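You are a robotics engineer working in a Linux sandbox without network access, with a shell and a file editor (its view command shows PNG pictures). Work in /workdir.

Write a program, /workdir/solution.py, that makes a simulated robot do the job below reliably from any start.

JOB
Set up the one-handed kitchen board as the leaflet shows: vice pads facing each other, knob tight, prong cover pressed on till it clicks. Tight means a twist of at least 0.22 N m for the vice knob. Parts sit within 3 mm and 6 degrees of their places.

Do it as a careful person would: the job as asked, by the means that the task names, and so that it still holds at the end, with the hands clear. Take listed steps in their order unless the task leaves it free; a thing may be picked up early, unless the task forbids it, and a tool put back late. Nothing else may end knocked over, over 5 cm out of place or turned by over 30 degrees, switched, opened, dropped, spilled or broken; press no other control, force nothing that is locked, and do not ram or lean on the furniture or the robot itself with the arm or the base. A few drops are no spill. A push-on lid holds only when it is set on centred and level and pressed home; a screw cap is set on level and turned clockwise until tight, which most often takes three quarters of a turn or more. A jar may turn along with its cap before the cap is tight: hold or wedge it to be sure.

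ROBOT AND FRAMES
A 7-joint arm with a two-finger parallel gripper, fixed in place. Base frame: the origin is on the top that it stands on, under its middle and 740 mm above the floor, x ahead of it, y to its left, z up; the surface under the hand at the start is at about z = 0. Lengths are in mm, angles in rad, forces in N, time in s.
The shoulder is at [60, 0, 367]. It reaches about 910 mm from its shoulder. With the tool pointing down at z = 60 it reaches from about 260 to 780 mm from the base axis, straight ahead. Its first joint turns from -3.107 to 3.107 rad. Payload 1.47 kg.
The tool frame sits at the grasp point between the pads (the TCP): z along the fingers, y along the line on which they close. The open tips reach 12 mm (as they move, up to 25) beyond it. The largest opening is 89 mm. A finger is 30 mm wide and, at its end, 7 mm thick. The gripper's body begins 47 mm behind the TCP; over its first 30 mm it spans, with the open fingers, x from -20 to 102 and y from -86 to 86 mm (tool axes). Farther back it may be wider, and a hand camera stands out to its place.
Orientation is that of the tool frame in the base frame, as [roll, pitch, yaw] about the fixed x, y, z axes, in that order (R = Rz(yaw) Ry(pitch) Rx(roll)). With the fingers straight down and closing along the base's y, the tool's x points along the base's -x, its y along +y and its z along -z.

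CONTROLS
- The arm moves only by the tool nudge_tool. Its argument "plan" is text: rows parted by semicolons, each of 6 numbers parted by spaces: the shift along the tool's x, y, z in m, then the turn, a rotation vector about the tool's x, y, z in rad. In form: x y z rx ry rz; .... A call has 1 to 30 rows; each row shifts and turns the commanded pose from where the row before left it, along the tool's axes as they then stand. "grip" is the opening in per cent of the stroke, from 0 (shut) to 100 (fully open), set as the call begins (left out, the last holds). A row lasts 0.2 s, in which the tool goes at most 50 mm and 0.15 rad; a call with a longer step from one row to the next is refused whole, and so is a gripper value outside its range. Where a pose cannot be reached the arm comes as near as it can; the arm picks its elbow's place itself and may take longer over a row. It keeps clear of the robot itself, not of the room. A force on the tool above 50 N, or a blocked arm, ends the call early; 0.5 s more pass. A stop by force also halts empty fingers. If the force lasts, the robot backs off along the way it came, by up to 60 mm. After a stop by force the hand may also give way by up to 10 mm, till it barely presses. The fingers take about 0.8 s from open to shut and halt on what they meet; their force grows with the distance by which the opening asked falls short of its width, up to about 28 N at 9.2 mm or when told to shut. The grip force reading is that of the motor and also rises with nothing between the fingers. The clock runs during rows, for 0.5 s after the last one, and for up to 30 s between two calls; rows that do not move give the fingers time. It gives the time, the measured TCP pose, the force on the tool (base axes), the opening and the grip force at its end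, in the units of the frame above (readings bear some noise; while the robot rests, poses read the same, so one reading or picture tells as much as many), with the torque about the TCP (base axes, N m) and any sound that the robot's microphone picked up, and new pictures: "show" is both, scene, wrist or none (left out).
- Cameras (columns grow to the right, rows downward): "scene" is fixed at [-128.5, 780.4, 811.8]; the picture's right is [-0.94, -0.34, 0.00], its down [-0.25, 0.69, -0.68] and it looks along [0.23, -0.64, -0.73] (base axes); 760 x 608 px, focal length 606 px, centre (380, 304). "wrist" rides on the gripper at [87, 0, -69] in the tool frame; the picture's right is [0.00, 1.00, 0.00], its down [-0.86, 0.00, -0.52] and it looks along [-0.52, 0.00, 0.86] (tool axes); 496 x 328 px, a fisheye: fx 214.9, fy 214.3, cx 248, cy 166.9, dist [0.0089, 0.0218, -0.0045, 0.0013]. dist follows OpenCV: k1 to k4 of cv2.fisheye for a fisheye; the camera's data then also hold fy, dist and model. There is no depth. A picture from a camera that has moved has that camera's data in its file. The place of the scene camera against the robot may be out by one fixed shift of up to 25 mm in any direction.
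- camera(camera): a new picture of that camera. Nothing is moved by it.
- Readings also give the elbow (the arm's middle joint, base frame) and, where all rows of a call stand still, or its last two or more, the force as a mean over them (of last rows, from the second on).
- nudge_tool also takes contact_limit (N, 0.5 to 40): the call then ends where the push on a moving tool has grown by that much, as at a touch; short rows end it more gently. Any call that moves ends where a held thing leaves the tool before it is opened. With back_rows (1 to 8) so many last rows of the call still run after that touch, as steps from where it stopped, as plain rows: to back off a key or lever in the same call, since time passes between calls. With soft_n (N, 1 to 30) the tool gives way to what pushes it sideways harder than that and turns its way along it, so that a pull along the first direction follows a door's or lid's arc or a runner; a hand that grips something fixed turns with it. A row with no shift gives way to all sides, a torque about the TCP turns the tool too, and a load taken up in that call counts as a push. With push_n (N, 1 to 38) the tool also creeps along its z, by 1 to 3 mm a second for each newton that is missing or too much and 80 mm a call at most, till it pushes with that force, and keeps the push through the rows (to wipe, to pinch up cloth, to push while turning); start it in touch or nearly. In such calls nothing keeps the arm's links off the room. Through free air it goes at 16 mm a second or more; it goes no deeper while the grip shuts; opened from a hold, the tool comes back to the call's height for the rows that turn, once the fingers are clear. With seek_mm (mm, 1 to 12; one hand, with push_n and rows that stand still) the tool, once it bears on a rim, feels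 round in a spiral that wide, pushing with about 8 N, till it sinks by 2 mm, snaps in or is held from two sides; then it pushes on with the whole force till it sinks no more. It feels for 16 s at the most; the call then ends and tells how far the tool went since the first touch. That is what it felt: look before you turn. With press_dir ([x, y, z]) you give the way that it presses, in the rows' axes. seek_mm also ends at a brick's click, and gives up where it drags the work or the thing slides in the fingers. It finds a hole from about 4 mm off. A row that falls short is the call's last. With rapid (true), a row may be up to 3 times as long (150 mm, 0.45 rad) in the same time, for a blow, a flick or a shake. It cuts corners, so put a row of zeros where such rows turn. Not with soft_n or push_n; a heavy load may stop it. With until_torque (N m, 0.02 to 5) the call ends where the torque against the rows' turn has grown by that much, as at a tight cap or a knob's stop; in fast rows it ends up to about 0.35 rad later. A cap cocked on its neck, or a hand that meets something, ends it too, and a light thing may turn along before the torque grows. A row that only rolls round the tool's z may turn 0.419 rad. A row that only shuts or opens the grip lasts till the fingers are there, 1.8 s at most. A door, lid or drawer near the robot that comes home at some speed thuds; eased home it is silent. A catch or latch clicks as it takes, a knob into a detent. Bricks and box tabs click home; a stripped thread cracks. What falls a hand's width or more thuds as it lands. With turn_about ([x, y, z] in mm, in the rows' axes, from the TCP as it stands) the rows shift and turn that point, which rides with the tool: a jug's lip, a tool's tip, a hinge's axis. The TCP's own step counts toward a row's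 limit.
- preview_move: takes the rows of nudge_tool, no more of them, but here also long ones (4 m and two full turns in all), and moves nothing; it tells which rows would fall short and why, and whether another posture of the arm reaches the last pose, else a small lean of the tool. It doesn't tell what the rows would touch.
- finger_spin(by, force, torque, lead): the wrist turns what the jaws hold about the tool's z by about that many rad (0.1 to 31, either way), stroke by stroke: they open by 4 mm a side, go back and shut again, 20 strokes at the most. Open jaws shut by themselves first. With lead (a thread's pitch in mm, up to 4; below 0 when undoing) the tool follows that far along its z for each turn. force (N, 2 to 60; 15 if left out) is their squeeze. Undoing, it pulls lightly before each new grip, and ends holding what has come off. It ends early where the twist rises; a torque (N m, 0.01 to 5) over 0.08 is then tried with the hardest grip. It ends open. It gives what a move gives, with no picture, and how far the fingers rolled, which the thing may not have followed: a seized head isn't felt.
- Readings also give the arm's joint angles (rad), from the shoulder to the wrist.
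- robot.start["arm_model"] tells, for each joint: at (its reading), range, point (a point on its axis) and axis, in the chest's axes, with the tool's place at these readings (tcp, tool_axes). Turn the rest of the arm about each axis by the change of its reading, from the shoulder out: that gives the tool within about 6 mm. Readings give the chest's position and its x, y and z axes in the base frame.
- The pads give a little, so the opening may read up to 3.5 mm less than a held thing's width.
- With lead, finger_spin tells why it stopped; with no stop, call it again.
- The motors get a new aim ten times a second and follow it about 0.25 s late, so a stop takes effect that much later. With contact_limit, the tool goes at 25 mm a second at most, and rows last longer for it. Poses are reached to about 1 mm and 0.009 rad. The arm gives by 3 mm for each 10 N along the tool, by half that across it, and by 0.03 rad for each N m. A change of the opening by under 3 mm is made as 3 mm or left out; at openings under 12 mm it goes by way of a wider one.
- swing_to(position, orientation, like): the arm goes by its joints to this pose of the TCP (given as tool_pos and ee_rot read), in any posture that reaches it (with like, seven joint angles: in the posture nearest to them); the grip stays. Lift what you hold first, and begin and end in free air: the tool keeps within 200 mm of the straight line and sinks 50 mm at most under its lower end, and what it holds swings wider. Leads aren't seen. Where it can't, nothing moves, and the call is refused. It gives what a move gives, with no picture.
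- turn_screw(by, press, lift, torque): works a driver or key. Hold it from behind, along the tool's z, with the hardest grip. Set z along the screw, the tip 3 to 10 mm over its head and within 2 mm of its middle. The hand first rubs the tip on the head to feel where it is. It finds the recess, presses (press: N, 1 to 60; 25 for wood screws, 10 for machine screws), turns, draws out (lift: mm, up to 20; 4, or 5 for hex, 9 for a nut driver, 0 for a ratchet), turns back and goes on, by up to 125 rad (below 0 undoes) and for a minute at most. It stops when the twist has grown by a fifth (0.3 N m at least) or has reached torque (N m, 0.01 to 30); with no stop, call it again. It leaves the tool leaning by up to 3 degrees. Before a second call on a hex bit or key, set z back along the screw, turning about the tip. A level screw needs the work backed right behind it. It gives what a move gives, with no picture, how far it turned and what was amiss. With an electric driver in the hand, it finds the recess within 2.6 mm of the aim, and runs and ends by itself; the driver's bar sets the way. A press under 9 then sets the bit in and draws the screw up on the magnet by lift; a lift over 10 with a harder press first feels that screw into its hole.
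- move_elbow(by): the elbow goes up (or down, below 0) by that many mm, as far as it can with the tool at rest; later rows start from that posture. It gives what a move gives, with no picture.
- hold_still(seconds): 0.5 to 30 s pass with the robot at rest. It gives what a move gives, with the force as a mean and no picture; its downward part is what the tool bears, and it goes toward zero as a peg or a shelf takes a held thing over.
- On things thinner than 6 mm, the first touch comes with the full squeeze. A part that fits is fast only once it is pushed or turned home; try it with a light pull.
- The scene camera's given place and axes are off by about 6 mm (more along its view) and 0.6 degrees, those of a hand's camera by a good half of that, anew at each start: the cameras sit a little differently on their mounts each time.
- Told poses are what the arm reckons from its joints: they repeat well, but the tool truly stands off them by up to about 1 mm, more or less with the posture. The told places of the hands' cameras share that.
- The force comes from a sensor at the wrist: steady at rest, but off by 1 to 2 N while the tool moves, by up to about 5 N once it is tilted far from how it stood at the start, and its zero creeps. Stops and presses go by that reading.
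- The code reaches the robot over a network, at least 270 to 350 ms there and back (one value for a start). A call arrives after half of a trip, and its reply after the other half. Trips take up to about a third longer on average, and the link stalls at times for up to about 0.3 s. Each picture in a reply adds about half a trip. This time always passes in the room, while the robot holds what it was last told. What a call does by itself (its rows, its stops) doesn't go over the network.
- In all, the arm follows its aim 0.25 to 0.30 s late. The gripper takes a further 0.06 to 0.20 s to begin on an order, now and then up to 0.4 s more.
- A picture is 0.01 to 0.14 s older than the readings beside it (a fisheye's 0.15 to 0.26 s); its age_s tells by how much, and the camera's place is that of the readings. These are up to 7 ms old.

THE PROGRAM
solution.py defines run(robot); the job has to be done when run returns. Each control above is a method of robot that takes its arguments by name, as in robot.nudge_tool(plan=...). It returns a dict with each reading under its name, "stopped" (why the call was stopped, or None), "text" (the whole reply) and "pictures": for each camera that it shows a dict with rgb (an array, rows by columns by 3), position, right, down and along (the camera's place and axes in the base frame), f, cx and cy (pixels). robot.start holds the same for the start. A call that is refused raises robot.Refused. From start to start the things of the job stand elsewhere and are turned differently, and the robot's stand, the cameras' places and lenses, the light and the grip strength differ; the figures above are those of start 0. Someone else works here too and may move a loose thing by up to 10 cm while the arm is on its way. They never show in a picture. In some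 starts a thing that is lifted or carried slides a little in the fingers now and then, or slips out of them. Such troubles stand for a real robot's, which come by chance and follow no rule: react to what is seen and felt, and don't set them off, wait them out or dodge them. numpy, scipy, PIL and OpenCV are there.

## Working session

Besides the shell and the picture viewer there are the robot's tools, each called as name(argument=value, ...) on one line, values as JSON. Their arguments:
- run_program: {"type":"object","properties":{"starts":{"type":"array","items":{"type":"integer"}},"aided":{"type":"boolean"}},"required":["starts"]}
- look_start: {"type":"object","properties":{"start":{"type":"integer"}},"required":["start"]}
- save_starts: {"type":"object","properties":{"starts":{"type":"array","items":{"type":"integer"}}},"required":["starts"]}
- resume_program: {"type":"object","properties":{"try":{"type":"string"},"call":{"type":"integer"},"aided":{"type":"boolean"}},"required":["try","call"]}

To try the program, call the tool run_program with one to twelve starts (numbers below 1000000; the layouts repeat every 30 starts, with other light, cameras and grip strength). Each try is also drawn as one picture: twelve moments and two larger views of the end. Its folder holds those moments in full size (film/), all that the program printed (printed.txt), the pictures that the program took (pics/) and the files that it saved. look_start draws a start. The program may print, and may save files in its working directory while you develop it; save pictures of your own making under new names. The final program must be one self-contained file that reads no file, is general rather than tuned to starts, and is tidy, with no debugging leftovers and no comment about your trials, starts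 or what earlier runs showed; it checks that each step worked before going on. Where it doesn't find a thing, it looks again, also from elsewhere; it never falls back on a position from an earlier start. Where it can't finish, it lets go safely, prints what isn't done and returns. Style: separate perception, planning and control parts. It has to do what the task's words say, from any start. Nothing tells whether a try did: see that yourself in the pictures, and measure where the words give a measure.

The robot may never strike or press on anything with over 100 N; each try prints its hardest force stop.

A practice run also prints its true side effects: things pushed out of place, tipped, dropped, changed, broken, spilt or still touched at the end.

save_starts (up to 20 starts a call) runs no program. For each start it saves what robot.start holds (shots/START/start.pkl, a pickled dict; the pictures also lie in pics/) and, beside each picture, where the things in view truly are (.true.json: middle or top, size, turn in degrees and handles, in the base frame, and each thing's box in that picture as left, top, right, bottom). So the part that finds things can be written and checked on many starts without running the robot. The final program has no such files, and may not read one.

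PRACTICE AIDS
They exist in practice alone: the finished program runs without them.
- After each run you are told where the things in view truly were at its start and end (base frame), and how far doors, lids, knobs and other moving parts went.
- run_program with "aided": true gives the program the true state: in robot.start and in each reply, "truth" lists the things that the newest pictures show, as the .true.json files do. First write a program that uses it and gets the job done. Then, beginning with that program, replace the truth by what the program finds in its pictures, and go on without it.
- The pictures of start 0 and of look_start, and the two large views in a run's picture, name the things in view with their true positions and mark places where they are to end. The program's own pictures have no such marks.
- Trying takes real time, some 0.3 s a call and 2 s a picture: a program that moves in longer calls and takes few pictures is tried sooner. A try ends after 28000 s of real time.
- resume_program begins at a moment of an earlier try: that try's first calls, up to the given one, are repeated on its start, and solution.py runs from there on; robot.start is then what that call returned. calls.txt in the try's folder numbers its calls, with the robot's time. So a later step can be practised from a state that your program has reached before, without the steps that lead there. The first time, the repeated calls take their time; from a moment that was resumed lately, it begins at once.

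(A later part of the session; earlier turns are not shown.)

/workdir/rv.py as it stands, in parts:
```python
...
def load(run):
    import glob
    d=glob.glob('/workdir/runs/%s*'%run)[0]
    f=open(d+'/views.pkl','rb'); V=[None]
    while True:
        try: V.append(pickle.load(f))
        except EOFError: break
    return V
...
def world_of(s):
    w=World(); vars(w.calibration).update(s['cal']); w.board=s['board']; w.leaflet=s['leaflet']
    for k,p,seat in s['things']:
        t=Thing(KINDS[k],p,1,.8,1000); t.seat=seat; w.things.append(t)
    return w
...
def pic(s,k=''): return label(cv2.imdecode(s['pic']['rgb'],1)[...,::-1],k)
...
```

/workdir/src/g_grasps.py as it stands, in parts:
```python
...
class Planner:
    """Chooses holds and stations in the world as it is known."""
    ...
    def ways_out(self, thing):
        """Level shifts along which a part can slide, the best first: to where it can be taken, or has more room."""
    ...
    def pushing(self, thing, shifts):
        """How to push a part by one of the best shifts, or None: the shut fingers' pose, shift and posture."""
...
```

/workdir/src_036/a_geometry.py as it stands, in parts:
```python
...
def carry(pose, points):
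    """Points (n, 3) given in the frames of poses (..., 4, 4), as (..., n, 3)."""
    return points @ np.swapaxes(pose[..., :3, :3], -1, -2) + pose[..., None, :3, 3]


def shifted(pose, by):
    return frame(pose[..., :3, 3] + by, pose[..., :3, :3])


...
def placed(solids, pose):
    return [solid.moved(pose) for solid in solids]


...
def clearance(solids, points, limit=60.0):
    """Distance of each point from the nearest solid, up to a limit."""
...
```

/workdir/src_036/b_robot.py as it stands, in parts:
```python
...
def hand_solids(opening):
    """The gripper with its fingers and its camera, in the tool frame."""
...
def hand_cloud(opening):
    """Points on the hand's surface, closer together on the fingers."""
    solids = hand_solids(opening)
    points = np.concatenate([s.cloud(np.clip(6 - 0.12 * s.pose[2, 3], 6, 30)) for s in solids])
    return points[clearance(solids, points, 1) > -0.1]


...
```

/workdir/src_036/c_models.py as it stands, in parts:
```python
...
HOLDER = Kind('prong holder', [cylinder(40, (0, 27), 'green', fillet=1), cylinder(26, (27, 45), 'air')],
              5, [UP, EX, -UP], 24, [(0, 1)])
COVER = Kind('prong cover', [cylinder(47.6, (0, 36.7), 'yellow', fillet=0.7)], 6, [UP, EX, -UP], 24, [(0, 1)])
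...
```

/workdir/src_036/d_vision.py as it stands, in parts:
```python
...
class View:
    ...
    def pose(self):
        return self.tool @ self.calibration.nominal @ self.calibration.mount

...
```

```bash
cd /workdir; cat src/c_models.py; sed -n 1,100p src/b_robot.py
```

```text
# =============================================================================
# Models of the board, its parts and their surroundings
# =============================================================================

def sphere_directions(n):
    z, angle = spread(1.0, 2.0 / n), np.arange(n) * PI * (3 - np.sqrt(5))
    return np.stack([np.sqrt(1 - z * z) * np.cos(angle), np.sqrt(1 - z * z) * np.sin(angle), z], 1)


class Shape:
    """Solids together with the patches of their surface that show from each direction."""

    DIRECTIONS = sphere_directions(300)

    def __init__(self, solids, step):
        self.solids = solids
        parts = [s.patches(step * (0.6 if s.colour == 'steel' else 1)) for s in solids]
        points, normals, areas = (np.concatenate(column) for column in zip(*parts))
        colours = np.concatenate([[s.colour] * len(p[0]) for s, p in zip(solids, parts)])
        facing = np.maximum(self.DIRECTIONS @ normals.T, 0)
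        rays = np.broadcast_to(self.DIRECTIONS[:, None], facing.shape + (3,))
        lifted, opaque = points + 0.05 * normals, [s for s in solids if s.colour != 'air']
        shown = areas * facing * (first_hit(opaque, lifted, rays)[1] < 0) * (clearance(opaque, lifted) > 0)
        keep = shown.any(0) & (colours != 'air')
        self.points, self.colours, self.shown = points[keep], colours[keep], shown[:, keep]
        self.centre = np.average(points, 0, areas * (colours != 'air'))
        self.radius = np.linalg.norm(points - self.centre, axis=1).max()
        self.cloud = np.concatenate([s.cloud(max(step, 10)) for s in solids])

    def reach(self, directions):
        return np.max([s.reach(directions) for s in self.solids], 0)


class Kind(Shape):
    """A kind of part. Its z points up once it is fitted, and z = 0 is the face it then rests on.

    rests: directions that point up when it lies still, the likeliest first.
    turns: how many turns about its z look alike.
    grips: the solid that the fingers may take, and the axis along which they close on it.
    """

    def __init__(self, name, solids, step, rests, turns, grips):
        super().__init__(solids, step)
        self.name, self.colour, self.grips = name, solids[0].colour, grips
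        self.rests = [unit(up) for up in rests]
        self.round = turns > 2
        self.alike = frame(axes=about(UP, np.arange(turns) * 2 * PI / turns))

    def headings(self, up, step):
        """The headings that make a difference while it lies with a direction up."""
        return np.zeros(1) if self.round and abs(up[2]) > 0.99 else spread(PI, step)

    def resting(self, up, places, headings):
        """Poses in which it lies with its middle over the places (n, 3), which are on its support."""
        axes = about(UP, headings) @ swing_onto(up, UP)
        return frame(places + self.reach(-up) * UP - (axes @ self.centre) * (1, 1, 0), axes)

    def middle(self, pose):
        return pose[..., :3, :3] @ self.centre + pose[..., :3, 3]


def pins(spacing):
    return [cylinder(7, (-13, 0), 'steel', (side * spacing / 2, 0)) for side in (-1, 1)]


def guard(name, length, spacing, grips):
    body = box((-length / 2, length / 2), (-6, 6), (0, 20), 'red', 1.5)
    return Kind(name, [body] + pins(spacing), 5, [UP, EY, -UP, EX], 2, grips)


LONG_GUARD = guard('long bread guard', 120, 84, [(0, 1), (0, 2)])
SHORT_GUARD = guard('short bread guard', 80, 52, [(0, 1), (0, 0), (0, 2)])
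GUARDS = (SHORT_GUARD, LONG_GUARD)
HOLDER = Kind('prong holder', [cylinder(40, (0, 27), 'green', fillet=1), cylinder(26, (27, 45), 'air')],
              5, [UP, EX, -UP], 24, [(0, 1)])
COVER = Kind('prong cover', [cylinder(47.6, (0, 36.7), 'yellow', fillet=0.7)], 6, [UP, EX, -UP], 24, [(0, 1)])
FIXED_JAW = Kind('fixed vice jaw', [box((-38, 38), (-8, 8), (0, 34), 'orange', 1.5),
                                    box((-35, 35), (8, 11), (3, 32), 'black')] + pins(52),
                 5, [EY, -EY, UP, -UP, EX, -EX], 1, [(0, 0), (0, 2)])
SLIDING_JAW = Kind('sliding vice jaw', [box((-50.3, 33.7), (-17, 17), (0, 12), 'orange', 0.5),
                                        box((33.7, 47.5), (-38, 38), (0, 34), 'orange', 1.5),
                                        box((47.5, 50.5), (-35, 35), (3, 32), 'black'),
                                        box((-39, 19), (-4.5, 4.5), (-0.02, 12.02), 'hole')],
                   6, [UP, -EX, (0.26, 0, -1), (0.25, 1, 0), (0.25, -1, 0)], 1, [(0, 1), (1, 1), (0, 2)])
KNOB = Kind('vice knob', [cylinder(35.3, (13, 26.9), 'black'), cylinder(23.6, (0, 13), 'black'),
                          cylinder(35.3, (26.9, 27), 'sheen'), cylinder(8.5, (-0.02, 0), 'bore')],
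            4, [UP, EX, -UP], 24, [(0, 1)])
PEG = Kind('jar peg', [cylinder(22, (0, 35.5), 'blue'), cylinder(14.6, (35.5, 40), 'blue'),
                       cylinder(9, (-14, 0), 'steel')], 4, [UP, EX, -UP], 24, [(0, 1)])
LARGE_BLOCK, SMALL_BLOCK = (Kind('parts block', [box((-75, 75), (-half, half), (0, 20), 'wood')], 14, [UP], 2, [])
                            for half in (70, 25))
# Two parts have the same outline either way up; this is the end, along z, with the prongs or the opening.
MARKED_END = {HOLDER: 1, COVER: -1}
KIT = {LARGE_BLOCK: 1, SMALL_BLOCK: 1, LONG_GUARD: 1, SHORT_GUARD: 1, HOLDER: 1, COVER: 1, FIXED_JAW: 1,
       SLIDING_JAW: 1, PEG: 3, KNOB: 1}

# The board's frame lies in the middle of its top; x runs from the guards to the vice, y towards the vice side.
BOARD_TOP, BOARD_WIDTH = 28.0, 220.0
PEG_HOLES = [(47, -86.8), (47, -7.2), (116, -47)]
PIN_HOLES = [(-127, -94), (-43, -94), (-155, -71), (-155, -19), (150, 86), (150, 34)]
POCKET, STUD, STUD_HEIGHT = (-95, 55), (20, 60), 23.0
POCKET_HOLLOW = cylinder(47, (-18, 0.5), at=POCKET)
BOARD_SLAB = box((-170, 170), (-110, 110), (-16.5, 0), 'white')
BOARD_MARKS = ([BOARD_SLAB] + [cylinder(7.8, (0, 0.02), 'hole', at) for at in PIN_HOLES]
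               + [cylinder(9.8, (0, 0.02), 'hole', at) for at in PEG_HOLES] + [cylinder(41, (0, 0.02), 'hole', POCKET)])
BOARD_BODY = [box((-170, 170), (-110, 110), (-BOARD_TOP, 0)), cylinder(8, (0, STUD_HEIGHT), at=STUD),
              cylinder(8, (0, 11), at=(46.5, 60))]


def bordered(half_x, half_y, width, step):
    """A white sheet with a dark band round it."""
    x, y, z = half_x + width, half_y + width, (-0.1, 0)
    bands = [((-x, x), (half_y, y)), ((-x, x), (-y, -half_y)), ((half_x, x), (-half_y, half_y)),
             ((-x, -half_x), (-half_y, half_y))]
    return Shape([box((-half_x, half_x), (-half_y, half_y), z, 'white')] + [box(*b, z, 'dim') for b in bands], step)


BOARD_OUTLINE = bordered(170, 110, 36, 20)

# The leaflet's frame lies in the middle of its lower edge, with y pointing away from the reader.
LEAFLET_SLOPE = frame(axes=about(EX, PI / 2 - 0.47))
LEAFLET_BODY = placed([box((-210, 210), (0, 297), (-60, 0))], LEAFLET_SLOPE) + [box((-210, 210), (90, 200), (0, 175))]
LEAFLET_OUTLINE = Shape(placed([box((-210, 210), (0, 30), (-0.1, 0), 'white')]
                               + [box(side * np.array(x), (30, 150), (-0.1, 0), colour) for side in (-1, 1)
                                  for x, colour in (((180, 210), 'white'), ((210, 240), 'dim'))], LEAFLET_SLOPE)
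                        + [box((-210, 210), (-25, 0), (0, 0.1), 'dim')], 12)

TABLE = box((-2000, 2000), (-2000, 2000), (-200, 0))
# In the board's frame: the part of the table on which the kit lies, and the wall behind it.
WORK_AREA = box((-590, 590), (-340, 360), (-100, 100))
WALL = box((-3000, 3000), (375, 600), (-100, 2000))


# The leaflet's steps. seat: the part's pose on the board; entry: how far above it the part first meets anything;
# push: the force that takes it home; lean: how far the hand may lean meanwhile; needs: what has to be there first;
# under: what shuts it in later on.
Step = namedtuple('Step', 'kind seat entry push lean needs under', defaults=(12, 1.1, None, None))
STEPS = [Step(SHORT_GUARD, frame((-155, -45, 0), about(UP, PI / 2)), 13),
         Step(LONG_GUARD, frame((-85, -94, 0)), 13),
         Step(HOLDER, frame((*POCKET, -12)), 12, under=COVER),
         Step(COVER, frame((*POCKET, 1)), 33, push=23, lean=0.3, needs=HOLDER),
         Step(FIXED_JAW, frame((150, 60, 0), about(UP, PI / 2)), 13),
         Step(SLIDING_JAW, frame((43.5, 60, 0)), STUD_HEIGHT, under=KNOB),
         Step(KNOB, frame((*STUD, 12)), STUD_HEIGHT - 12, push=5, lean=0.1, needs=SLIDING_JAW)]
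STEPS += [Step(PEG, frame((*hole, 0)), 14) for hole in PEG_HOLES]
STEP_OF = {step.kind: index for index, step in enumerate(STEPS)}
THREAD_PITCH, TIGHT = 1.25, 0.22


# =============================================================================
# Model of the robot
# =============================================================================

SHOULDER = np.array([60.0, 0.0, 367.0])
UPPER_ARM = np.array([52.5, 0.0, 293.0])
FOREARM = np.array([-77.5, 0.0, 342.5])
WRIST_OFFSET, HAND_LENGTH = 76.0, 247.0
JOINT_LOW = np.array([-3.054, -2.025, -3.054, -0.052, -3.054, -1.658, -3.054])
JOINT_HIGH = np.array([3.054, 2.059, 3.054, 3.159, 3.054, 3.107, 3.054])
TOOL_FLIP = np.diag([-1.0, -1.0, 1.0])
FULL_OPENING = 88.7
PAD_HALF_WIDTH = 15.0
CAMERA_IN_TOOL = np.array([87.0, 0.0, -69.0])
POINTING_DOWN = np.diag([1.0, -1.0, -1.0])

PLATE = box((-140, 140), (-140, 210), (70, 100))
COLUMN = cylinder(126, (100, 425), at=(60, 0))
POLE = cylinder(70, (100, 1500), at=(-100, 170))
STAND = [PLATE, COLUMN, POLE, cylinder(240, (0, 70)), cylinder(110, (100, 112), at=(-100, 170))]


def tip_depth(opening):
    """How far the finger tips reach beyond the TCP."""
    return np.sqrt(55.0 ** 2 - (opening / 2 - 9) ** 2) - 30.0


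def finger_solids(opening):
    tip, y = tip_depth(opening), opening / 2
    heights, thickness = (0, 20, 36, 46, 52, 57, 75), (7.5, 12, 17, 23, 33, 44)
    return [box((-PAD_HALF_WIDTH, PAD_HALF_WIDTH), (side * y, side * (y + thick)), (tip - high, tip - low))
            for side in (-1, 1) for low, high, thick in zip(heights, heights[1:], thickness)]


def hand_solids(opening):
    """The gripper with its fingers and its camera, in the tool frame."""
    knuckles = max(53.0, opening / 2 + 42)
    return finger_solids(opening) + [
        box((-20, 20), (-knuckles, knuckles), (-90, -47)),
        box((-38, 38), (-60, 60), (-160, -80)),
        box((-65, -38), (-30, 30), (-180, -105)),
        Solid(frame((93, 0, -79), about(EY, -0.544)), (14, 14, 14)),
        box((38, 108), (-12, 12), (-175, -95)),
        cylinder(96, (-HAND_LENGTH, -160))]


@functools.cache
def hand_cloud(opening):
    """Points on the hand's surface, closer together on the fingers."""
    solids = hand_solids(opening)
    points = np.concatenate([s.cloud(np.clip(6 - 0.12 * s.pose[2, 3], 6, 30)) for s in solids])
    return points[clearance(solids, points, 1) > -0.1]


def link_frames(q):
    """Elbow, wrist and tool frames for joint angles (..., 7)."""
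    q = np.asarray(q, float)
    upper = about(UP, q[..., 0]) @ about(EY, q[..., 1]) @ about(UP, q[..., 2])
    elbow = frame(SHOULDER + upper @ UPPER_ARM, upper @ about(EY, q[..., 3]))
    wrist = elbow @ frame(FOREARM, about(UP, q[..., 4]) @ about(EY, q[..., 5]))
    return elbow, wrist, wrist @ frame((-WRIST_OFFSET, 0, HAND_LENGTH), about(UP, q[..., 6]) @ TOOL_FLIP)


def tool_pose(q):
    return link_frames(q)[2]


def solve_arm(tool, last):
    """Joint angles (n, 2 m, 7) for tool poses (n, 4, 4) and angles (n, m) of the last joint.

    Each angle of the last joint leaves two places for the elbow. NaN marks no solution.
    """
    last = np.concatenate([last, last], 1)
    branch = np.repeat([1.0, -1.0], last.shape[1] // 2)
    wrist = (tool[:, :3, :3] @ TOOL_FLIP)[:, None] @ about(UP, -last)
    span = tool[:, None, :3, 3] - HAND_LENGTH * wrist[..., 2] + WRIST_OFFSET * wrist[..., 0] - SHOULDER
    a, b = np.linalg.norm(UPPER_ARM), np.linalg.norm(FOREARM)
    bend = ((span ** 2).sum(-1) - a * a - b * b) / (2 * a * b)
    q4 = np.arccos(np.clip(bend, -1, 1)) + np.arctan2(*UPPER_ARM[::2]) - np.arctan2(*FOREARM[::2])
    inner = UPPER_ARM + about(EY, q4) @ FOREARM
    lead = np.arctan2(inner[..., 0], inner[..., 2])
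    line, hinge = unit(span), wrist[..., 1]
    along = (line * hinge).sum(-1)
    across = unit(hinge - along[..., None] * line)
    c = -along / np.tan(q4 - lead) / np.sqrt(np.maximum(1 - along ** 2, 1e-9))
    s = branch * np.sqrt(np.maximum(1 - c * c, 0))
    ahead = c[..., None] * across + s[..., None] * np.cross(line, across)
    y = np.cross(line, ahead)
    z = np.cos(lead)[..., None] * line - np.sin(lead)[..., None] * ahead
    x = np.cross(y, z)
    sign = np.where(x[..., 2] < 0, 1.0, -1.0)
    rest = np.swapaxes(np.stack([x, y, z], -1) @ about(EY, q4), -1, -2) @ wrist
    q = np.stack([np.arctan2(sign * z[..., 1], sign * z[..., 0]), sign * np.arccos(np.clip(z[..., 2], -1, 1)),
                  np.arctan2(sign * y[..., 2], -sign * x[..., 2]), q4,
                  np.arctan2(-rest[..., 0, 1], rest[..., 1, 1]),
                  np.arctan2(-rest[..., 2, 0], rest[..., 2, 2]), last], -1)
    q[(np.abs(bend) > 1) | (np.abs(c) > 1)] = np.nan
    return q
```

```bash
cd /workdir; cat src/g_grasps.py
```

```text
# =============================================================================
# Planning: grasps, and the way of a part to its place
# =============================================================================

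# How much wider than a part the fingers open: near other things, and on the free table.
PLAY, WIDE_PLAY = 9.0, 36.0
DETOUR = 4.0
POCKET_PLAY, BOARD_LEEWAY = 6.5, 44.0
PRESS_GAP = 4.0

# holds: tool poses in the part's frame, all with the same width between the pads.
Grip = namedtuple('Grip', 'width holds costs')
# One hold, with the part's pose and the arm's posture at each of its stations.
Plan = namedtuple('Plan', 'cost width hold poses postures')


def holds_around(kind, solid, axis):
    """All the ways in which the pads can close on a solid along one of its axes."""
    closing, width = np.eye(3)[axis], 2 * solid.half[axis]
    half = solid.half * (1 - closing) * ((0.1, 1, 1) if solid.round else 1)
    face = carry(solid.pose, np.stack(np.meshgrid(*(spread(h, 1.5) for h in half)), -1).reshape(-1, 3))
    centre = kind.centre + closing * (closing @ (solid.pose[:3, 3] - kind.centre))
    holds, costs = [], []
    for sign, angle in itertools.product((1,) if kind.round else (1, -1), np.arange(24) * PI / 12):
        y, z = sign * closing, about(closing, angle) @ np.roll(closing, 1)
        axes = np.stack([np.cross(y, z), y, z], 1)
        local = (face - centre) @ axes
        for aside, depth in itertools.product((0, -7, 7, -18, 18, -32, 32), (8, 10.5, 13, 16.5, 21, 26, 32)):
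            strip = local[np.abs(local[:, 0] - aside) < PAD_HALF_WIDTH - 3]
            if len(strip) < 8:
                continue
            front = strip[:, 2].min() + depth
            held = strip[strip[:, 2] < front]
            middle = held.mean(0)
            span = np.linalg.norm(held - middle, axis=1).mean()
            if span > 2:
                holds.append(frame(centre + axes @ (aside, 0, front - tip_depth(width)), axes))
                costs.append((5 + 0.12 * np.linalg.norm(middle)) / span + 4 / depth + 0.04 * abs(middle[0] - aside)
                             + 0.02 * max(front - strip[:, 2].max(), 0))
    holds, costs = np.array(holds), np.array(costs)
    hand = hand_solids(width + 4) + hand_solids(min(width + PLAY, FULL_OPENING))
    free = clearance(hand, carry(inverse(holds), kind.cloud), 3).min(-1) > 1
    # A part that points end-on at the camera cannot be watched in the hand.
    sights = unit(carry(holds, CAMERA_IN_TOOL[None]) - kind.centre)
    breadth = np.linalg.norm(np.cross(sights, kind.points - kind.centre), axis=-1).max(1) / kind.radius
    costs += 0.004 * width + 12 * np.maximum(0.6 - breadth, 0)
    return Grip(width, holds[free], costs[free])


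@functools.cache
def grips(kind):
    return [holds_around(kind, kind.solids[index], axis) for index, axis in kind.grips]


def slants(leans):
    """Axes of a tool that points down or leans by some angles to any side, with each one's lean."""
    turns = about(UP, np.arange(8) * PI / 4)
    tilts = np.concatenate([[np.zeros(3)]] + [lean * turns[:, 0] for lean in leans])
    axes = (rot(tilts)[:, None] @ turns @ POINTING_DOWN).reshape(-1, 3, 3)
    return axes, np.repeat(np.linalg.norm(tilts, axis=1), len(turns))


def presses(kind, up=UP, leans=(0.3,)):
    """Poses of the shut fingers just over the top of a part that lies with a direction up."""
    level, (axes, leans) = swing_onto(UP, up), slants(leans)
    points = kind.cloud @ level
    lowest = np.clip(-10 * axes[:, 2], -1, 1) * (PAD_HALF_WIDTH, 7.5, 0) + tip_depth(0) * UP
    holds, costs = [], []
    for aside in (0,) if kind.round else np.array([0, -0.35, 0.35, -0.7, 0.7]) * kind.radius:
        spot = (kind.centre + aside * EX) @ level
        spot[2] = points[np.linalg.norm((points - spot)[:, :2], axis=1) < 17, 2].max() + PRESS_GAP
        holds.append(frame(axes=level) @ frame(spot - (axes @ lowest[..., None])[..., 0], axes))
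        costs.append(0.03 * abs(aside) + 2 * leans)
    return Grip(0.0, np.concatenate(holds), np.concatenate(costs))


def pushes(thing, way):
    """Poses of the shut fingers low down just behind a part that is to slide along a way, and their leans."""
    hand, (axes, leans) = hand_cloud(0), slants((0.35, 0.7))
    axes, leans = about(UP, np.arctan2(way[1], way[0])) @ axes[::2], leans[::2]
    places = thing.middle - tip_depth(0) * axes[:, :, 2]
    places[:, 2] = max(thing.lowest, 0) + 5 - (axes[:, 2] @ hand.T).min(1)
    tools = shifted(frame(places, axes)[:, None], -np.outer(np.arange(8, 90, 3), way))
    clear = clearance(thing.solids, carry(tools, hand[hand[:, 2] > -30]), 4).min(-1) > PRESS_GAP - 1
    return tools[np.arange(len(tools)), clear.argmax(1)][clear.any(1)], leans[clear.any(1)]


@functools.cache
def working_cloud(width, play=PLAY):
    """The hand opened round a width, and its finger tips closed on it; also the corners of both."""
    closed = hand_cloud(width)
    cloud = np.concatenate([hand_cloud(min(width + play, FULL_OPENING)), closed[closed[:, 2] > 0]])
    return cloud, cloud[ConvexHull(cloud).vertices]


def squared(pose, hold):
    """A part's pose in the hand once the pads have centred it and turned it square."""
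    pinch = frame(carry(pose @ hold, np.array([(0, 0, 12.0)]))[0])
    turn = frame(axes=swing_onto(pose[:3, :3] @ hold[:3, 1], EY))
    return shifted(pinch, -pinch[1, 3] * EY) @ turn @ inverse(pinch) @ pose


def shoved(board, shift):
    """Where the board goes when its pocket is pushed along its y: it turns about a point beyond its far end."""
    pivot = frame(300 * EX)
    return board @ pivot @ frame(axes=about(UP, shift / (POCKET[0] - pivot[0, 3]))) @ inverse(pivot)


def vetoed(tools, vetoes):
    """Which tool poses are like one that has already failed."""
    hits = np.zeros(tools.shape[:-2], bool)
    for veto in vetoes:
        hits |= (np.abs(offset(tools, veto)) < (4, 4, 2, 0.1, 0.1, 0.1)).all(-1)
    return hits


class Station:
    """Poses, each at a cost, in which a part may be taken up or let go.

    The hand, opened by play, keeps a margin from the floor and the obstacles. It leans by no more than lean, and
    shuns the vetoed poses.
    """

    def __init__(self, kind, poses, costs, obstacles, floor, vetoes, lean=1.1, margin=1.4, play=PLAY):
        self.kind, self.obstacles, self.floor, self.vetoes = kind, obstacles, floor, vetoes
        self.lean, self.margin, self.play = lean, margin, play
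        self.poses = (poses[:, None] @ kind.alike).reshape(-1, 4, 4)
        self.costs = np.repeat(np.broadcast_to(costs, len(poses)), len(kind.alike)).astype(float)

    def estimate(self, width, holds):
        """A lower bound on the cost of each hold (rows) at each pose (columns)."""
        tools = self.poses @ holds[:, None]
        lean = np.arccos(np.clip(-tools[..., 2, 2], -1, 1))
        room = (tools[..., 2, :3] @ working_cloud(width, self.play)[1].T).min(-1) + tools[..., 2, 3] - self.floor
        cost = self.costs + 0.9 * lean ** 2 + np.maximum(3 - room, 0) ** 2 / 3
        # The knob is so low that it can only be turned over with the finger tips grazing the table.
        least = self.margin - 2.5 * (self.kind is KNOB)
        return np.where((lean < self.lean) & (room > least), cost, np.inf)

    def rate(self, width, holds):
        """The full cost of each hold at each pose, and the postures."""
        cost = self.estimate(width, holds)
        tools, postures = self.poses @ holds[:, None], np.zeros(cost.shape + (7,))
        cost[vetoed(tools, self.vetoes)] = np.inf
        parts = np.broadcast_to(self.poses, tools.shape)
        hand = hand_solids(min(width + self.play, FULL_OPENING))
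        for lift in (0, 20, 45):
            left = np.isfinite(cost)
            raised = shifted(tools[left], lift * UP)
            points = carry(raised, working_cloud(width, self.play)[0])
            gap = np.minimum(clearance(self.obstacles, points, 9), clearance(STAND, points, 12) - 3).min(-1)
            cost[left] += np.where(gap > self.margin - 0.2, (9 - gap) ** 2 / (50 if lift else 25), np.inf)
            left = np.isfinite(cost)
            if lift == 0 and left.any():
                postures[left], strain = best_postures(tools[left], self.obstacles)
                cost[left] += strain
        for lift in range(0, 65, 8):
            left = np.isfinite(cost)
            part = carry(inverse(shifted(tools[left], lift * UP)) @ parts[left], self.kind.cloud)
            cost[left] += np.where(clearance(hand, part, 2).min(-1) > self.margin - 0.6, 0, np.inf)
        left = np.isfinite(cost)
        if left.any():
            cost[left] += best_postures(shifted(tools[left], HOVER * UP), self.obstacles, postures[left], 0.3)[1] / 2
        return cost, postures


def rate_holds(grip, rows, stations):
    """The best of some holds of a grip for all the stations, or None."""
    total, picks, every = grip.costs[rows].copy(), [], np.arange(len(rows))
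    for station in stations:
        cost, postures = np.full((len(rows), len(station.poses)), np.inf), np.zeros((len(rows), len(station.poses), 7))
        left = np.isfinite(total)
        if left.any():
            cost[left], postures[left] = station.rate(grip.width, grip.holds[rows[left]])
        best = cost.argmin(1)
        total += cost[every, best]
        picks.append((station.poses[best], postures[every, best]))
    k = total.argmin()
    if np.isfinite(total[k]):
        return Plan(total[k], grip.width, grip.holds[rows[k]], [p[k] for p, _ in picks], [q[k] for _, q in picks])
    return None


def lower_bounds(grip, stations):
    return grip.costs + sum(station.estimate(grip.width, grip.holds).min(1) for station in stations)


def choose_hold(choice, stations, limit=25.0):
    """The cheapest hold, among a choice of grips, that serves at all the stations; None if there is none."""
    best = None
    batch = max(2, 120 // max(len(station.poses) for station in stations))
    for grip in choice:
        bounds = lower_bounds(grip, stations)
        order = np.argsort(bounds)
        for first in range(0, len(order), batch):
            rows = order[first:first + batch]
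            if bounds[rows[0]] + 0.4 >= limit:
                break
            plan = rate_holds(grip, rows, stations)
            if plan is not None and plan.cost < limit:
                best, limit = plan, plan.cost
    return best


class Planner:
    """Chooses holds and stations in the world as it is known."""

    def __init__(self, world):
        self.world, self.vetoes = world, []

    def elbow_room(self, thing):
        return clearance(self.world.solids([thing]) + STAND, thing.middle * (1, 1, 0) + 45 * UP, 100)

    def roofed(self, kind, pose):
        """Whether a part would strike the robot's stand or the leaflet on its way up."""
        points = carry(shifted(pose, np.outer((20, 45, 70, 95), UP)), kind.cloud)
        return clearance(STAND + self.world.backdrop(), points, 1).min() < 0

    def where_it_lies(self, thing, lean=1.1, shift=0.0):
        floor = self.world.support(thing.middle) if thing.lowest > 8 else 0.0
        pose = shifted(thing.pose, shift)
        return Station(thing.kind, pose[None], 0, self.world.solids([thing]), floor, self.vetoes, lean)

    def seat_on(self, board, step, obstacles, margin=1.4):
        """A step's seat. Guards slide home by themselves, so they may be let go a little above it."""
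        lifts = np.array([0, 4, 8] if step.kind in GUARDS else [0])
        poses = shifted(board @ step.seat, np.outer(lifts, UP))
        costs = (lifts > 0) * 0.5 + 0.08 * lifts
        return Station(step.kind, poses, costs, obstacles, BOARD_TOP, self.vetoes, step.lean, margin)

    def free_spots(self, thing, count=2):
        """Places on the table with much room round them and within easy reach."""
        x, y = np.meshgrid(spread(480, 25), spread(230, 25))
        places = carry(self.world.board, np.stack([x.ravel(), y.ravel(), np.full(x.size, -BOARD_TOP)], 1)) * (1, 1, 0)
        room = clearance(self.world.solids([thing]) + STAND, places + 18 * UP, 150)
        merit = room - 0.25 * np.abs(np.linalg.norm(places[:, :2] - SHOULDER[:2], axis=1) - 450)
        merit[room < thing.kind.radius + 8] = -np.inf
        spots = []
        while len(spots) < count and np.isfinite(merit.max()):
            spots.append(places[merit.argmax()])
            merit[np.linalg.norm(places - spots[-1], axis=1) < 120] = -np.inf
        return np.array(spots).reshape(-1, 3)

    def on_table(self, thing, poses, costs=0, **limits):
        return Station(thing.kind, poses, costs, self.world.solids([thing]), 0.0, self.vetoes, play=WIDE_PLAY, **limits)

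    def stopovers(self, thing):
        """For each way that a part can lie, a station on the free table."""
        kind, spots, stations = thing.kind, self.free_spots(thing), []
        for up in kind.rests if len(spots) else ():
            poses = kind.resting(up, spots[:, None], kind.headings(up, PI / 4)).reshape(-1, 4, 4)
            wobble = 0.02 * (kind.centre @ up + kind.reach(-up))
            stations.append(self.on_table(thing, poses, wobble))
        return stations

    def transfer(self, thing, step):
        """The next move of a part: to its seat, or else to a stopover from which the seat is easier to reach."""
        if self.roofed(thing.kind, thing.pose):
            return None, False
        choice, here = grips(thing.kind), self.where_it_lies(thing)
        seat = self.seat_on(self.world.board, step, self.world.solids([thing], slab=False))
        best = choose_hold(choice, [here, seat])
        least = np.inf if best is None else best.cost
        if least < 2 * DETOUR:
            return best, True

        @functools.cache
        def bound(a, b):
            return min(lower_bounds(grip, [a, b]).min() for grip in choice) + DETOUR

        @functools.cache
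        def leg(a, b):
            return choose_hold(choice, [a, b])

        # For each stopover: the best move from it, and the cost of the whole way on to the seat.
        stops = self.stopovers(thing)
        onward = {stop: leg(stop, seat) for stop in stops}
        to_go = {stop: np.inf if plan is None else plan.cost for stop, plan in onward.items()}
        for a, b in 2 * list(itertools.permutations(stops, 2)):
            if bound(a, b) + to_go[b] < to_go[a] and leg(a, b) and leg(a, b).cost + DETOUR + to_go[b] < to_go[a]:
                onward[a], to_go[a] = leg(a, b), leg(a, b).cost + DETOUR + to_go[b]
        direct = True
        for stop in sorted(stops, key=lambda stop: bound(here, stop) + to_go[stop]):
            if bound(here, stop) + to_go[stop] >= least:
                break
            twins = len(thing.kind.alike)
            next_pick = stop.rate(onward[stop].width, onward[stop].hold[None])[0].reshape(-1, twins).min(1)
            stop.costs += np.repeat(np.minimum(next_pick - next_pick.min(), 2 * DETOUR), twins)
            first = leg(here, stop)
            if first is not None and first.cost + DETOUR + to_go[stop] < least:
                best, least, direct = first, first.cost + DETOUR + to_go[stop], False
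        return best, direct

    def fitting(self, step, grip):
        """How to bring a part to its seat as it is held."""
        seat = self.seat_on(self.world.board, step, self.world.solids(slab=False), margin=0.0)
        seat.lean += 0.06
        return choose_hold([grip], [seat], 40)

    def putting_away(self, thing, grip, pose=None):
        """Where and how to lay down a part as it is held; in a given pose if that can be done."""
        if pose is not None:
            stop = self.on_table(thing, pose[None], lean=1.16, margin=0.5)
            return choose_hold([grip], [stop], 40) or self.putting_away(thing, grip)
        plans = [choose_hold([grip], [stop]) for stop in self.stopovers(thing)]
        ranked = [(plan.cost + 0.7 * rank, rank) for rank, plan in enumerate(plans) if plan is not None]
        return plans[min(ranked)[1]] if ranked else None

    def grasp_cost(self, thing, shift):
        """How awkward it would be to take a part after a shift, which may go a little astray."""
        here = self.where_it_lies(thing, shift=shift)
        here.margin += 2
        plan = None if self.roofed(thing.kind, here.poses[0]) else choose_hold(grips(thing.kind), [here], 12)
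        return np.inf if plan is None else plan.cost

    def ways_out(self, thing):
        """Level shifts along which a part can slide, the best first: to where it can be taken, or has more room."""
        world, points = self.world, carry(thing.pose, thing.kind.cloud)
        walls = [solid for solid in world.solids([thing]) + STAND if solid.reach(UP) > thing.lowest + 3]
        lengths = np.arange(0, 130, 6)
        shifts = about(UP, spread(PI, PI / 12))[:, None, 0] * lengths[:, None]
        gaps = clearance(walls, points + shifts[..., None, :], 35).min(-1)
        places = thing.middle + shifts
        free = (gaps > min(gaps[0, 0], 2) - 2.5) & (world.support(places) == world.support(thing.middle))
        free = np.logical_and.accumulate(free & world.in_work_area(places), 1)
        openness = clearance([PLATE.grown(500 * UP)] + world.backdrop(), places, 80)
        gains, merits = np.where(free & (lengths > 6), gaps + openness - 0.08 * lengths, -np.inf), {}
        for way in np.nonzero(np.isfinite(gains).any(1))[0]:
            for stop in {gains[way].argmax(), min(free[way].sum() - 1, 4), min(free[way].sum() - 1, 10)}:
                cost = self.grasp_cost(thing, shifts[way, stop])
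                if np.isfinite(cost) or openness[way, stop] > openness[0, 0] - 4:
                    merits[way, stop] = 0.1 * gains[way, stop] + 0.03 * min(lengths[stop], 30) - min(cost, 15)
        return [shifts[key] for key in sorted(merits, key=merits.get, reverse=True)]

    def pushing(self, thing, shifts):
        """How to push a part by one of the best shifts, or None: the shut fingers' pose, shift and posture."""
        solids, hand, lifts = self.world.solids([thing]), hand_cloud(0), np.outer((10, 25, 45, 70, 95), UP)
        for shift in shifts[:6]:
            tools, leans = pushes(thing, unit(shift))
            shift = shift + PRESS_GAP * unit(shift)
            poses = shifted(tools[:, None], np.r_[lifts, np.outer(np.linspace(0, 1, 8), shift), shift + lifts])
            gaps = np.minimum(clearance(solids + STAND, carry(poses, hand), 8).min((1, 2)),
                              clearance(thing.solids, carry(poses[:, :len(lifts)], hand), 8).min((1, 2)))
            usable = (gaps > 2) & ~vetoed(tools, self.vetoes)
            if usable.any():
                q, cost = best_postures(tools[usable], solids)
                cost += best_postures(shifted(tools[usable], shift), solids, q)[1]
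                cost += 3 * leans[usable] + (8 - gaps[usable]) ** 2 / 25
                if np.isfinite(cost.min()):
                    return tools[usable][cost.argmin()], shift, q[cost.argmin()]
        return None

    def dragging(self, thing, shifts):
        """How to press on a part and draw it by one of the shifts, or None.

        Gives the pose of the shut fingers just over the part, their shift, and the posture at the end of it.
        """
        choice = presses(thing.kind, thing.pose[2, :3], (0.35, 0.7, 1.0, 1.3))
        tools, solids, hand = thing.pose @ choice.holds, self.world.solids([thing]), hand_cloud(0)

        def gaps(poses, obstacles):
            return clearance(obstacles, carry(poses, hand), 8).min(-1)

        def hindrance(poses):
            gap = gaps(shifted(poses, -PRESS_GAP * UP), solids + STAND + [TABLE])
            return np.where(gap > 1, (8 - gap) ** 2 / 25, np.inf)

        costs = choice.costs + hindrance(tools) + np.where(gaps(tools, thing.solids) > 1.5, 0, np.inf)
        tools, costs = tools[np.isfinite(costs)], costs[np.isfinite(costs)]
        starts, strain = best_postures(tools, solids)
        rows = [k for k in np.argsort(costs + strain)[:40] if np.isfinite(strain[k])]
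        for shift in shifts if rows else ():
            way = np.r_[np.outer(np.linspace(0, 1, 8), shift), shift + np.outer((20, 45, 70, 95), UP)]
            poses = shifted(tools[rows, None], way)
            ends, total = best_postures(poses[:, 7], solids, starts[rows])
            total += costs[rows] + hindrance(poses).max(1) + np.where(gaps(poses, thing.solids).min(1) > 1, 0, np.inf)
            total[vetoed(poses, self.vetoes).any(1)] = np.inf
            if np.isfinite(total.min()):
                return poses[total.argmin(), 0], shift, ends[total.argmin()]
        return None

    def seat_cost(self, board, index):
        """How awkward a step's seat would be with the board at a pose and the earlier parts in place."""
        earlier = [solid for step in STEPS[:index] for solid in placed(step.kind.solids, board @ step.seat)]
        obstacles = earlier + placed(BOARD_BODY[1:], board) + self.world.backdrop()
        plan = choose_hold(grips(STEPS[index].kind), [self.seat_on(board, STEPS[index], obstacles)], 12)
        return 100 if plan is None else plan.cost

    def shove(self, first):
        """How far the pocket has to go away from the robot's stand for the hand to reach the seats from a step on."""
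        board, best = self.world.board, (np.inf, 0)
        cramped = [index for index in range(first, len(STEPS))
                   if clearance(STAND, (board @ STEPS[index].seat)[:3, 3] + 55 * UP) < 60]
        for shift in (0, 14, 22, 28, 34, 40, 46) if cramped else ():
            moved = shoved(board, shift)
            rim = carry(moved, np.array([(x, BOARD_WIDTH / 2, -18) for x in (-170, -85, 0)]))
            price = (shift > 0) + 0.07 * shift + 0.2 * max(0.0, -clearance(self.world.backdrop(), rim).min())
            if price + 1.5 < best[0]:
                best = min(best, (price + max(self.seat_cost(moved, index) for index in cramped), shift))
                log('shove', shift, round(price, 1), best)  #D
        return best[1]
```

```bash
cd /workdir; cat rv.py; ls runs/039_start56 runs/039_start56/film; awk '$2>=605 && $2<=690' runs/039_start56/calls.txt | tr '\n' ';'; cat src/dev_log.py 2>/dev/null || cat dev_log.py
```

```text
from dv import *
import pickle
def log(*a,level=0): print(*a)
KINDS=list(KIT)
def load(run):
    import glob
    d=glob.glob('/workdir/runs/%s*'%run)[0]
    f=open(d+'/views.pkl','rb'); V=[None]
    while True:
        try: V.append(pickle.load(f))
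        except EOFError: break
    return V
def restore(s,cal=None):
    if cal is None:
        cal=Calibration(); vars(cal).update(s['cal'])
    pic=dict(s['pic']); pic['rgb']=cv2.imdecode(pic['rgb'],1)
    v=View(pic,s['tool'],s['opening'],cal)
    if s['held']: v.load=placed(KINDS[s['held'][0]].solids,v.tool@s['held'][1])
    return v
def world_of(s):
    w=World(); vars(w.calibration).update(s['cal']); w.board=s['board']; w.leaflet=s['leaflet']
    for k,p,seat in s['things']:
        t=Thing(KINDS[k],p,1,.8,1000); t.seat=seat; w.things.append(t)
    return w
def tru(s,name): return [(t['centre'],t['yaw'],t['tilt'],t['foot_top_z']) for t in s['truth'] or [] if name in t['name']]
def label(im,t):
    im=np.ascontiguousarray(im); cv2.putText(im,str(t),(4,16),0,.5,(255,255,255),1); return im
def boxc(K):
    return np.array([(K.reach(a)-K.reach(-a))/2 for a in np.eye(3)])
def held_report(V):
    last=None
    for k,s in enumerate(V):
        if s is None or not s['held']: last=None if s is None or not s['held'] else last; continue
        K=KINDS[s['held'][0]]; v=restore(s); P=v.tool@s['held'][1]; c=carry(P,boxc(K)[None])[0]
        T=[t for t in tru(s,K.name) if np.linalg.norm(t[0]-c)<40]
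        if not T: continue
        t=T[0]; loc=carry(inverse(v.tool),np.array([t[0]],float))[0]
        print('--' if last is None else '  ',k,K.name[:10],'true in tool',loc.round(1),'est',carry(s['held'][1],boxc(K)[None])[0].round(1),'tilt true %d est %.1f'%(t[2],np.degrees(np.arccos(P[2,2]))),'z',round(v.tool[2,3]))
        last=k
def pic(s,k=''): return label(cv2.imdecode(s['pic']['rgb'],1)[...,::-1],k)
def crop(s,P,h=60,z=3,k='',items=()):
    v=restore(s); return label(draw(v,items,z,(P,h*z)),k)
_C={}
def cached(run):
    if run not in _C: _C[run]=load(run)
    return _C[run]
def lines(run,a,b,width=170):
    for l in open('/workdir/runs/%s/log0.txt'%run):
        f=l.split()
        try: v=int(f[2])
        except: continue
        if a<=v<=b and 'board' not in f[3]: print(l.rstrip()[:width])
def admits(run,K,after):
    return [int(l.split()[2]) for l in open('/workdir/runs/%s/log0.txt'%run) if 'admit '+K.name in l and int(l.split()[2])>after]
runs/039_start56:
calls.txt
film
film.png
log0.txt
log1.txt
pics
printed.txt
solution.py
views.pkl

runs/039_start56/film:
00_0s.png
01_56s.png
02_128s.png
03_234s.png
04_361s.png
05_566s.png
06_821s.png
07_1016s.png
08_1251s.png
09_1622s.png
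10_2001s.png
11_2403s.png
316 606.8 s swing_to;317 607.9 s nudge_tool;318 610.1 s swing_to;319 612.1 s swing_to;320 613.2 s nudge_tool;321 627.6 s nudge_tool;322 629.0 s swing_to;323 630.7 s swing_to;324 632.3 s swing_to;325 632.7 s preview_move;326 639.0 s nudge_tool;327 640.0 s nudge_tool;328 641.1 s nudge_tool;329 642.2 s nudge_tool;330 643.3 s nudge_tool;331 646.6 s nudge_tool;332 647.9 s nudge_tool;333 650.8 s nudge_tool;334 652.9 s nudge_tool;335 654.7 s swing_to;336 656.3 s swing_to;337 657.9 s swing_to;338 659.0 s nudge_tool;339 661.7 s swing_to;340 664.3 s swing_to;341 665.4 s nudge_tool;342 667.9 s swing_to;343 670.2 s swing_to;344 672.6 s swing_to;345 673.7 s nudge_tool;346 676.7 s swing_to;347 677.8 s nudge_tool;348 680.4 s swing_to;349 681.5 s nudge_tool;350 683.7 s swing_to;351 685.7 s swing_to;352 686.8 s nudge_tool;353 688.6 s nudge_tool;

# ---- development aids
import time as _time, pickle as _pickle
np.set_printoptions(suppress=True, precision=3, linewidth=250)
_JOB = [None]
_SHOTS = []
def log(*a, level=0):
    t = _JOB[0].arm.reply['t'] if _JOB[0] else 0
    n = _JOB[0].calls[0] if _JOB[0] else 0
    print('%4d %5.0f %3d' % (n, t, len(_SHOTS)), *a, file=open('log%d.txt' % level, 'a'))
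def show(pl):
    if pl is None: return 'NONE'
    return 'c%.1f w%.0f ' % (pl.cost, pl.width) + ' '.join('%s tilt%.0f' % ((P @ pl.hold)[:3, 3].round().astype(int), np.degrees(np.arccos(np.clip(-(P @ pl.hold)[2, 2], -1, 1)))) for P in pl.poses)
def watch(job):
    _JOB[0] = job; job.calls = [0]
    take = job.arm.take
    def counted(reply):
        take(reply); job.calls[0] += 1
        if 'heard' in reply['text']: log('   HEARD', reply['text'][reply['text'].index('heard'):][:80].replace('\n', ' '))
    job.arm.take = counted
    view = job.view
    def saved():
        v = view(); r = job.arm.reply; w = job.world; pic = dict(v.data); pic['rgb'] = cv2.imencode('.png', pic['rgb'])[1]
        state = dict(pic=pic, tool=job.arm.pose, opening=job.arm.opening, joints=job.arm.joints, cal=vars(w.calibration).copy(), board=w.board, leaflet=w.leaflet, truth=r.get('truth'),
                     things=[(list(KIT).index(t.kind), t.pose, t.seat) for t in w.things], held=None if job.held is None else (list(KIT).index(job.held.kind), job.in_hand, job.width))
        _pickle.dump(state, open('views.pkl', 'ab')); _SHOTS.append(0)
        return v
    job.view = saved
    fin = job.finish
    def finish():
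        fin(); log('END cpu %.0f' % _time.process_time(), job.world.board[:3, 3] if job.world.board is not None else '')
    job.finish = finish
```

```bash
cd /workdir; cat > q.py <<'E'
from rv import *
V=load('039_start56')
ims=[pic(V[k],k) for k in range(9,18)]
cv2.imwrite('o.png',np.vstack([np.hstack(ims[i:i+3]) for i in (0,3,6)])[...,::-1])
w=world_of(V[11]); 
th=[t for t in w.things if t.kind is COVER][0]
H=[t for t in w.things if t.kind is HOLDER][0]
print(H.pose.round(2))
P=Planner(w); sh=P.ways_out(th); m=P.pushing(th,sh)
print(m)
tool,shift,q=m
hand=hand_cloud(0)
for s in np.linspace(0,1,5):
    T=shifted(tool,s*shift)
    c=clearance(H.solids,carry(T,hand),30); print(s,c.min(),hand[c.argmin()], clearance(placed(hand_solids(0),T),carry(H.pose,HOLDER.cloud),30).min())
E
OMP_NUM_THREADS=1 python q.py
```

```text
[[  0.97   0.26   0.01 346.27]
 [ -0.26   0.97   0.01 184.9 ]
 [ -0.01  -0.02   1.    15.14]
 [  0.     0.     0.     1.  ]]
(array([[  0.097,   0.957,   0.272, 436.107],
       [  0.965,  -0.157,   0.209, 180.473],
       [  0.242,   0.242,  -0.939,  33.243],
       [  0.   ,   0.   ,   0.   ,   1.   ]]), array([ -3.655, -27.76 ,   0.   ]), array([ 0.325,  0.573,  0.015,  2.613, -0.263, -0.39 , -0.842]))
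0.0 14.430520874502353 [  0. -53. -47.] 14.413472745355062
0.25 15.379182727648454 [ 13.333 -53.    -47.   ] 14.865896124464959
0.5 15.512319690694994 [ 13.333 -53.    -47.   ] 15.494933328734062
0.75 16.28322022585545 [ 20. -53. -47.] 16.316499178739985
1.0 18.020592268955067 [ 20. -53. -47.] 18.91786647924449
```

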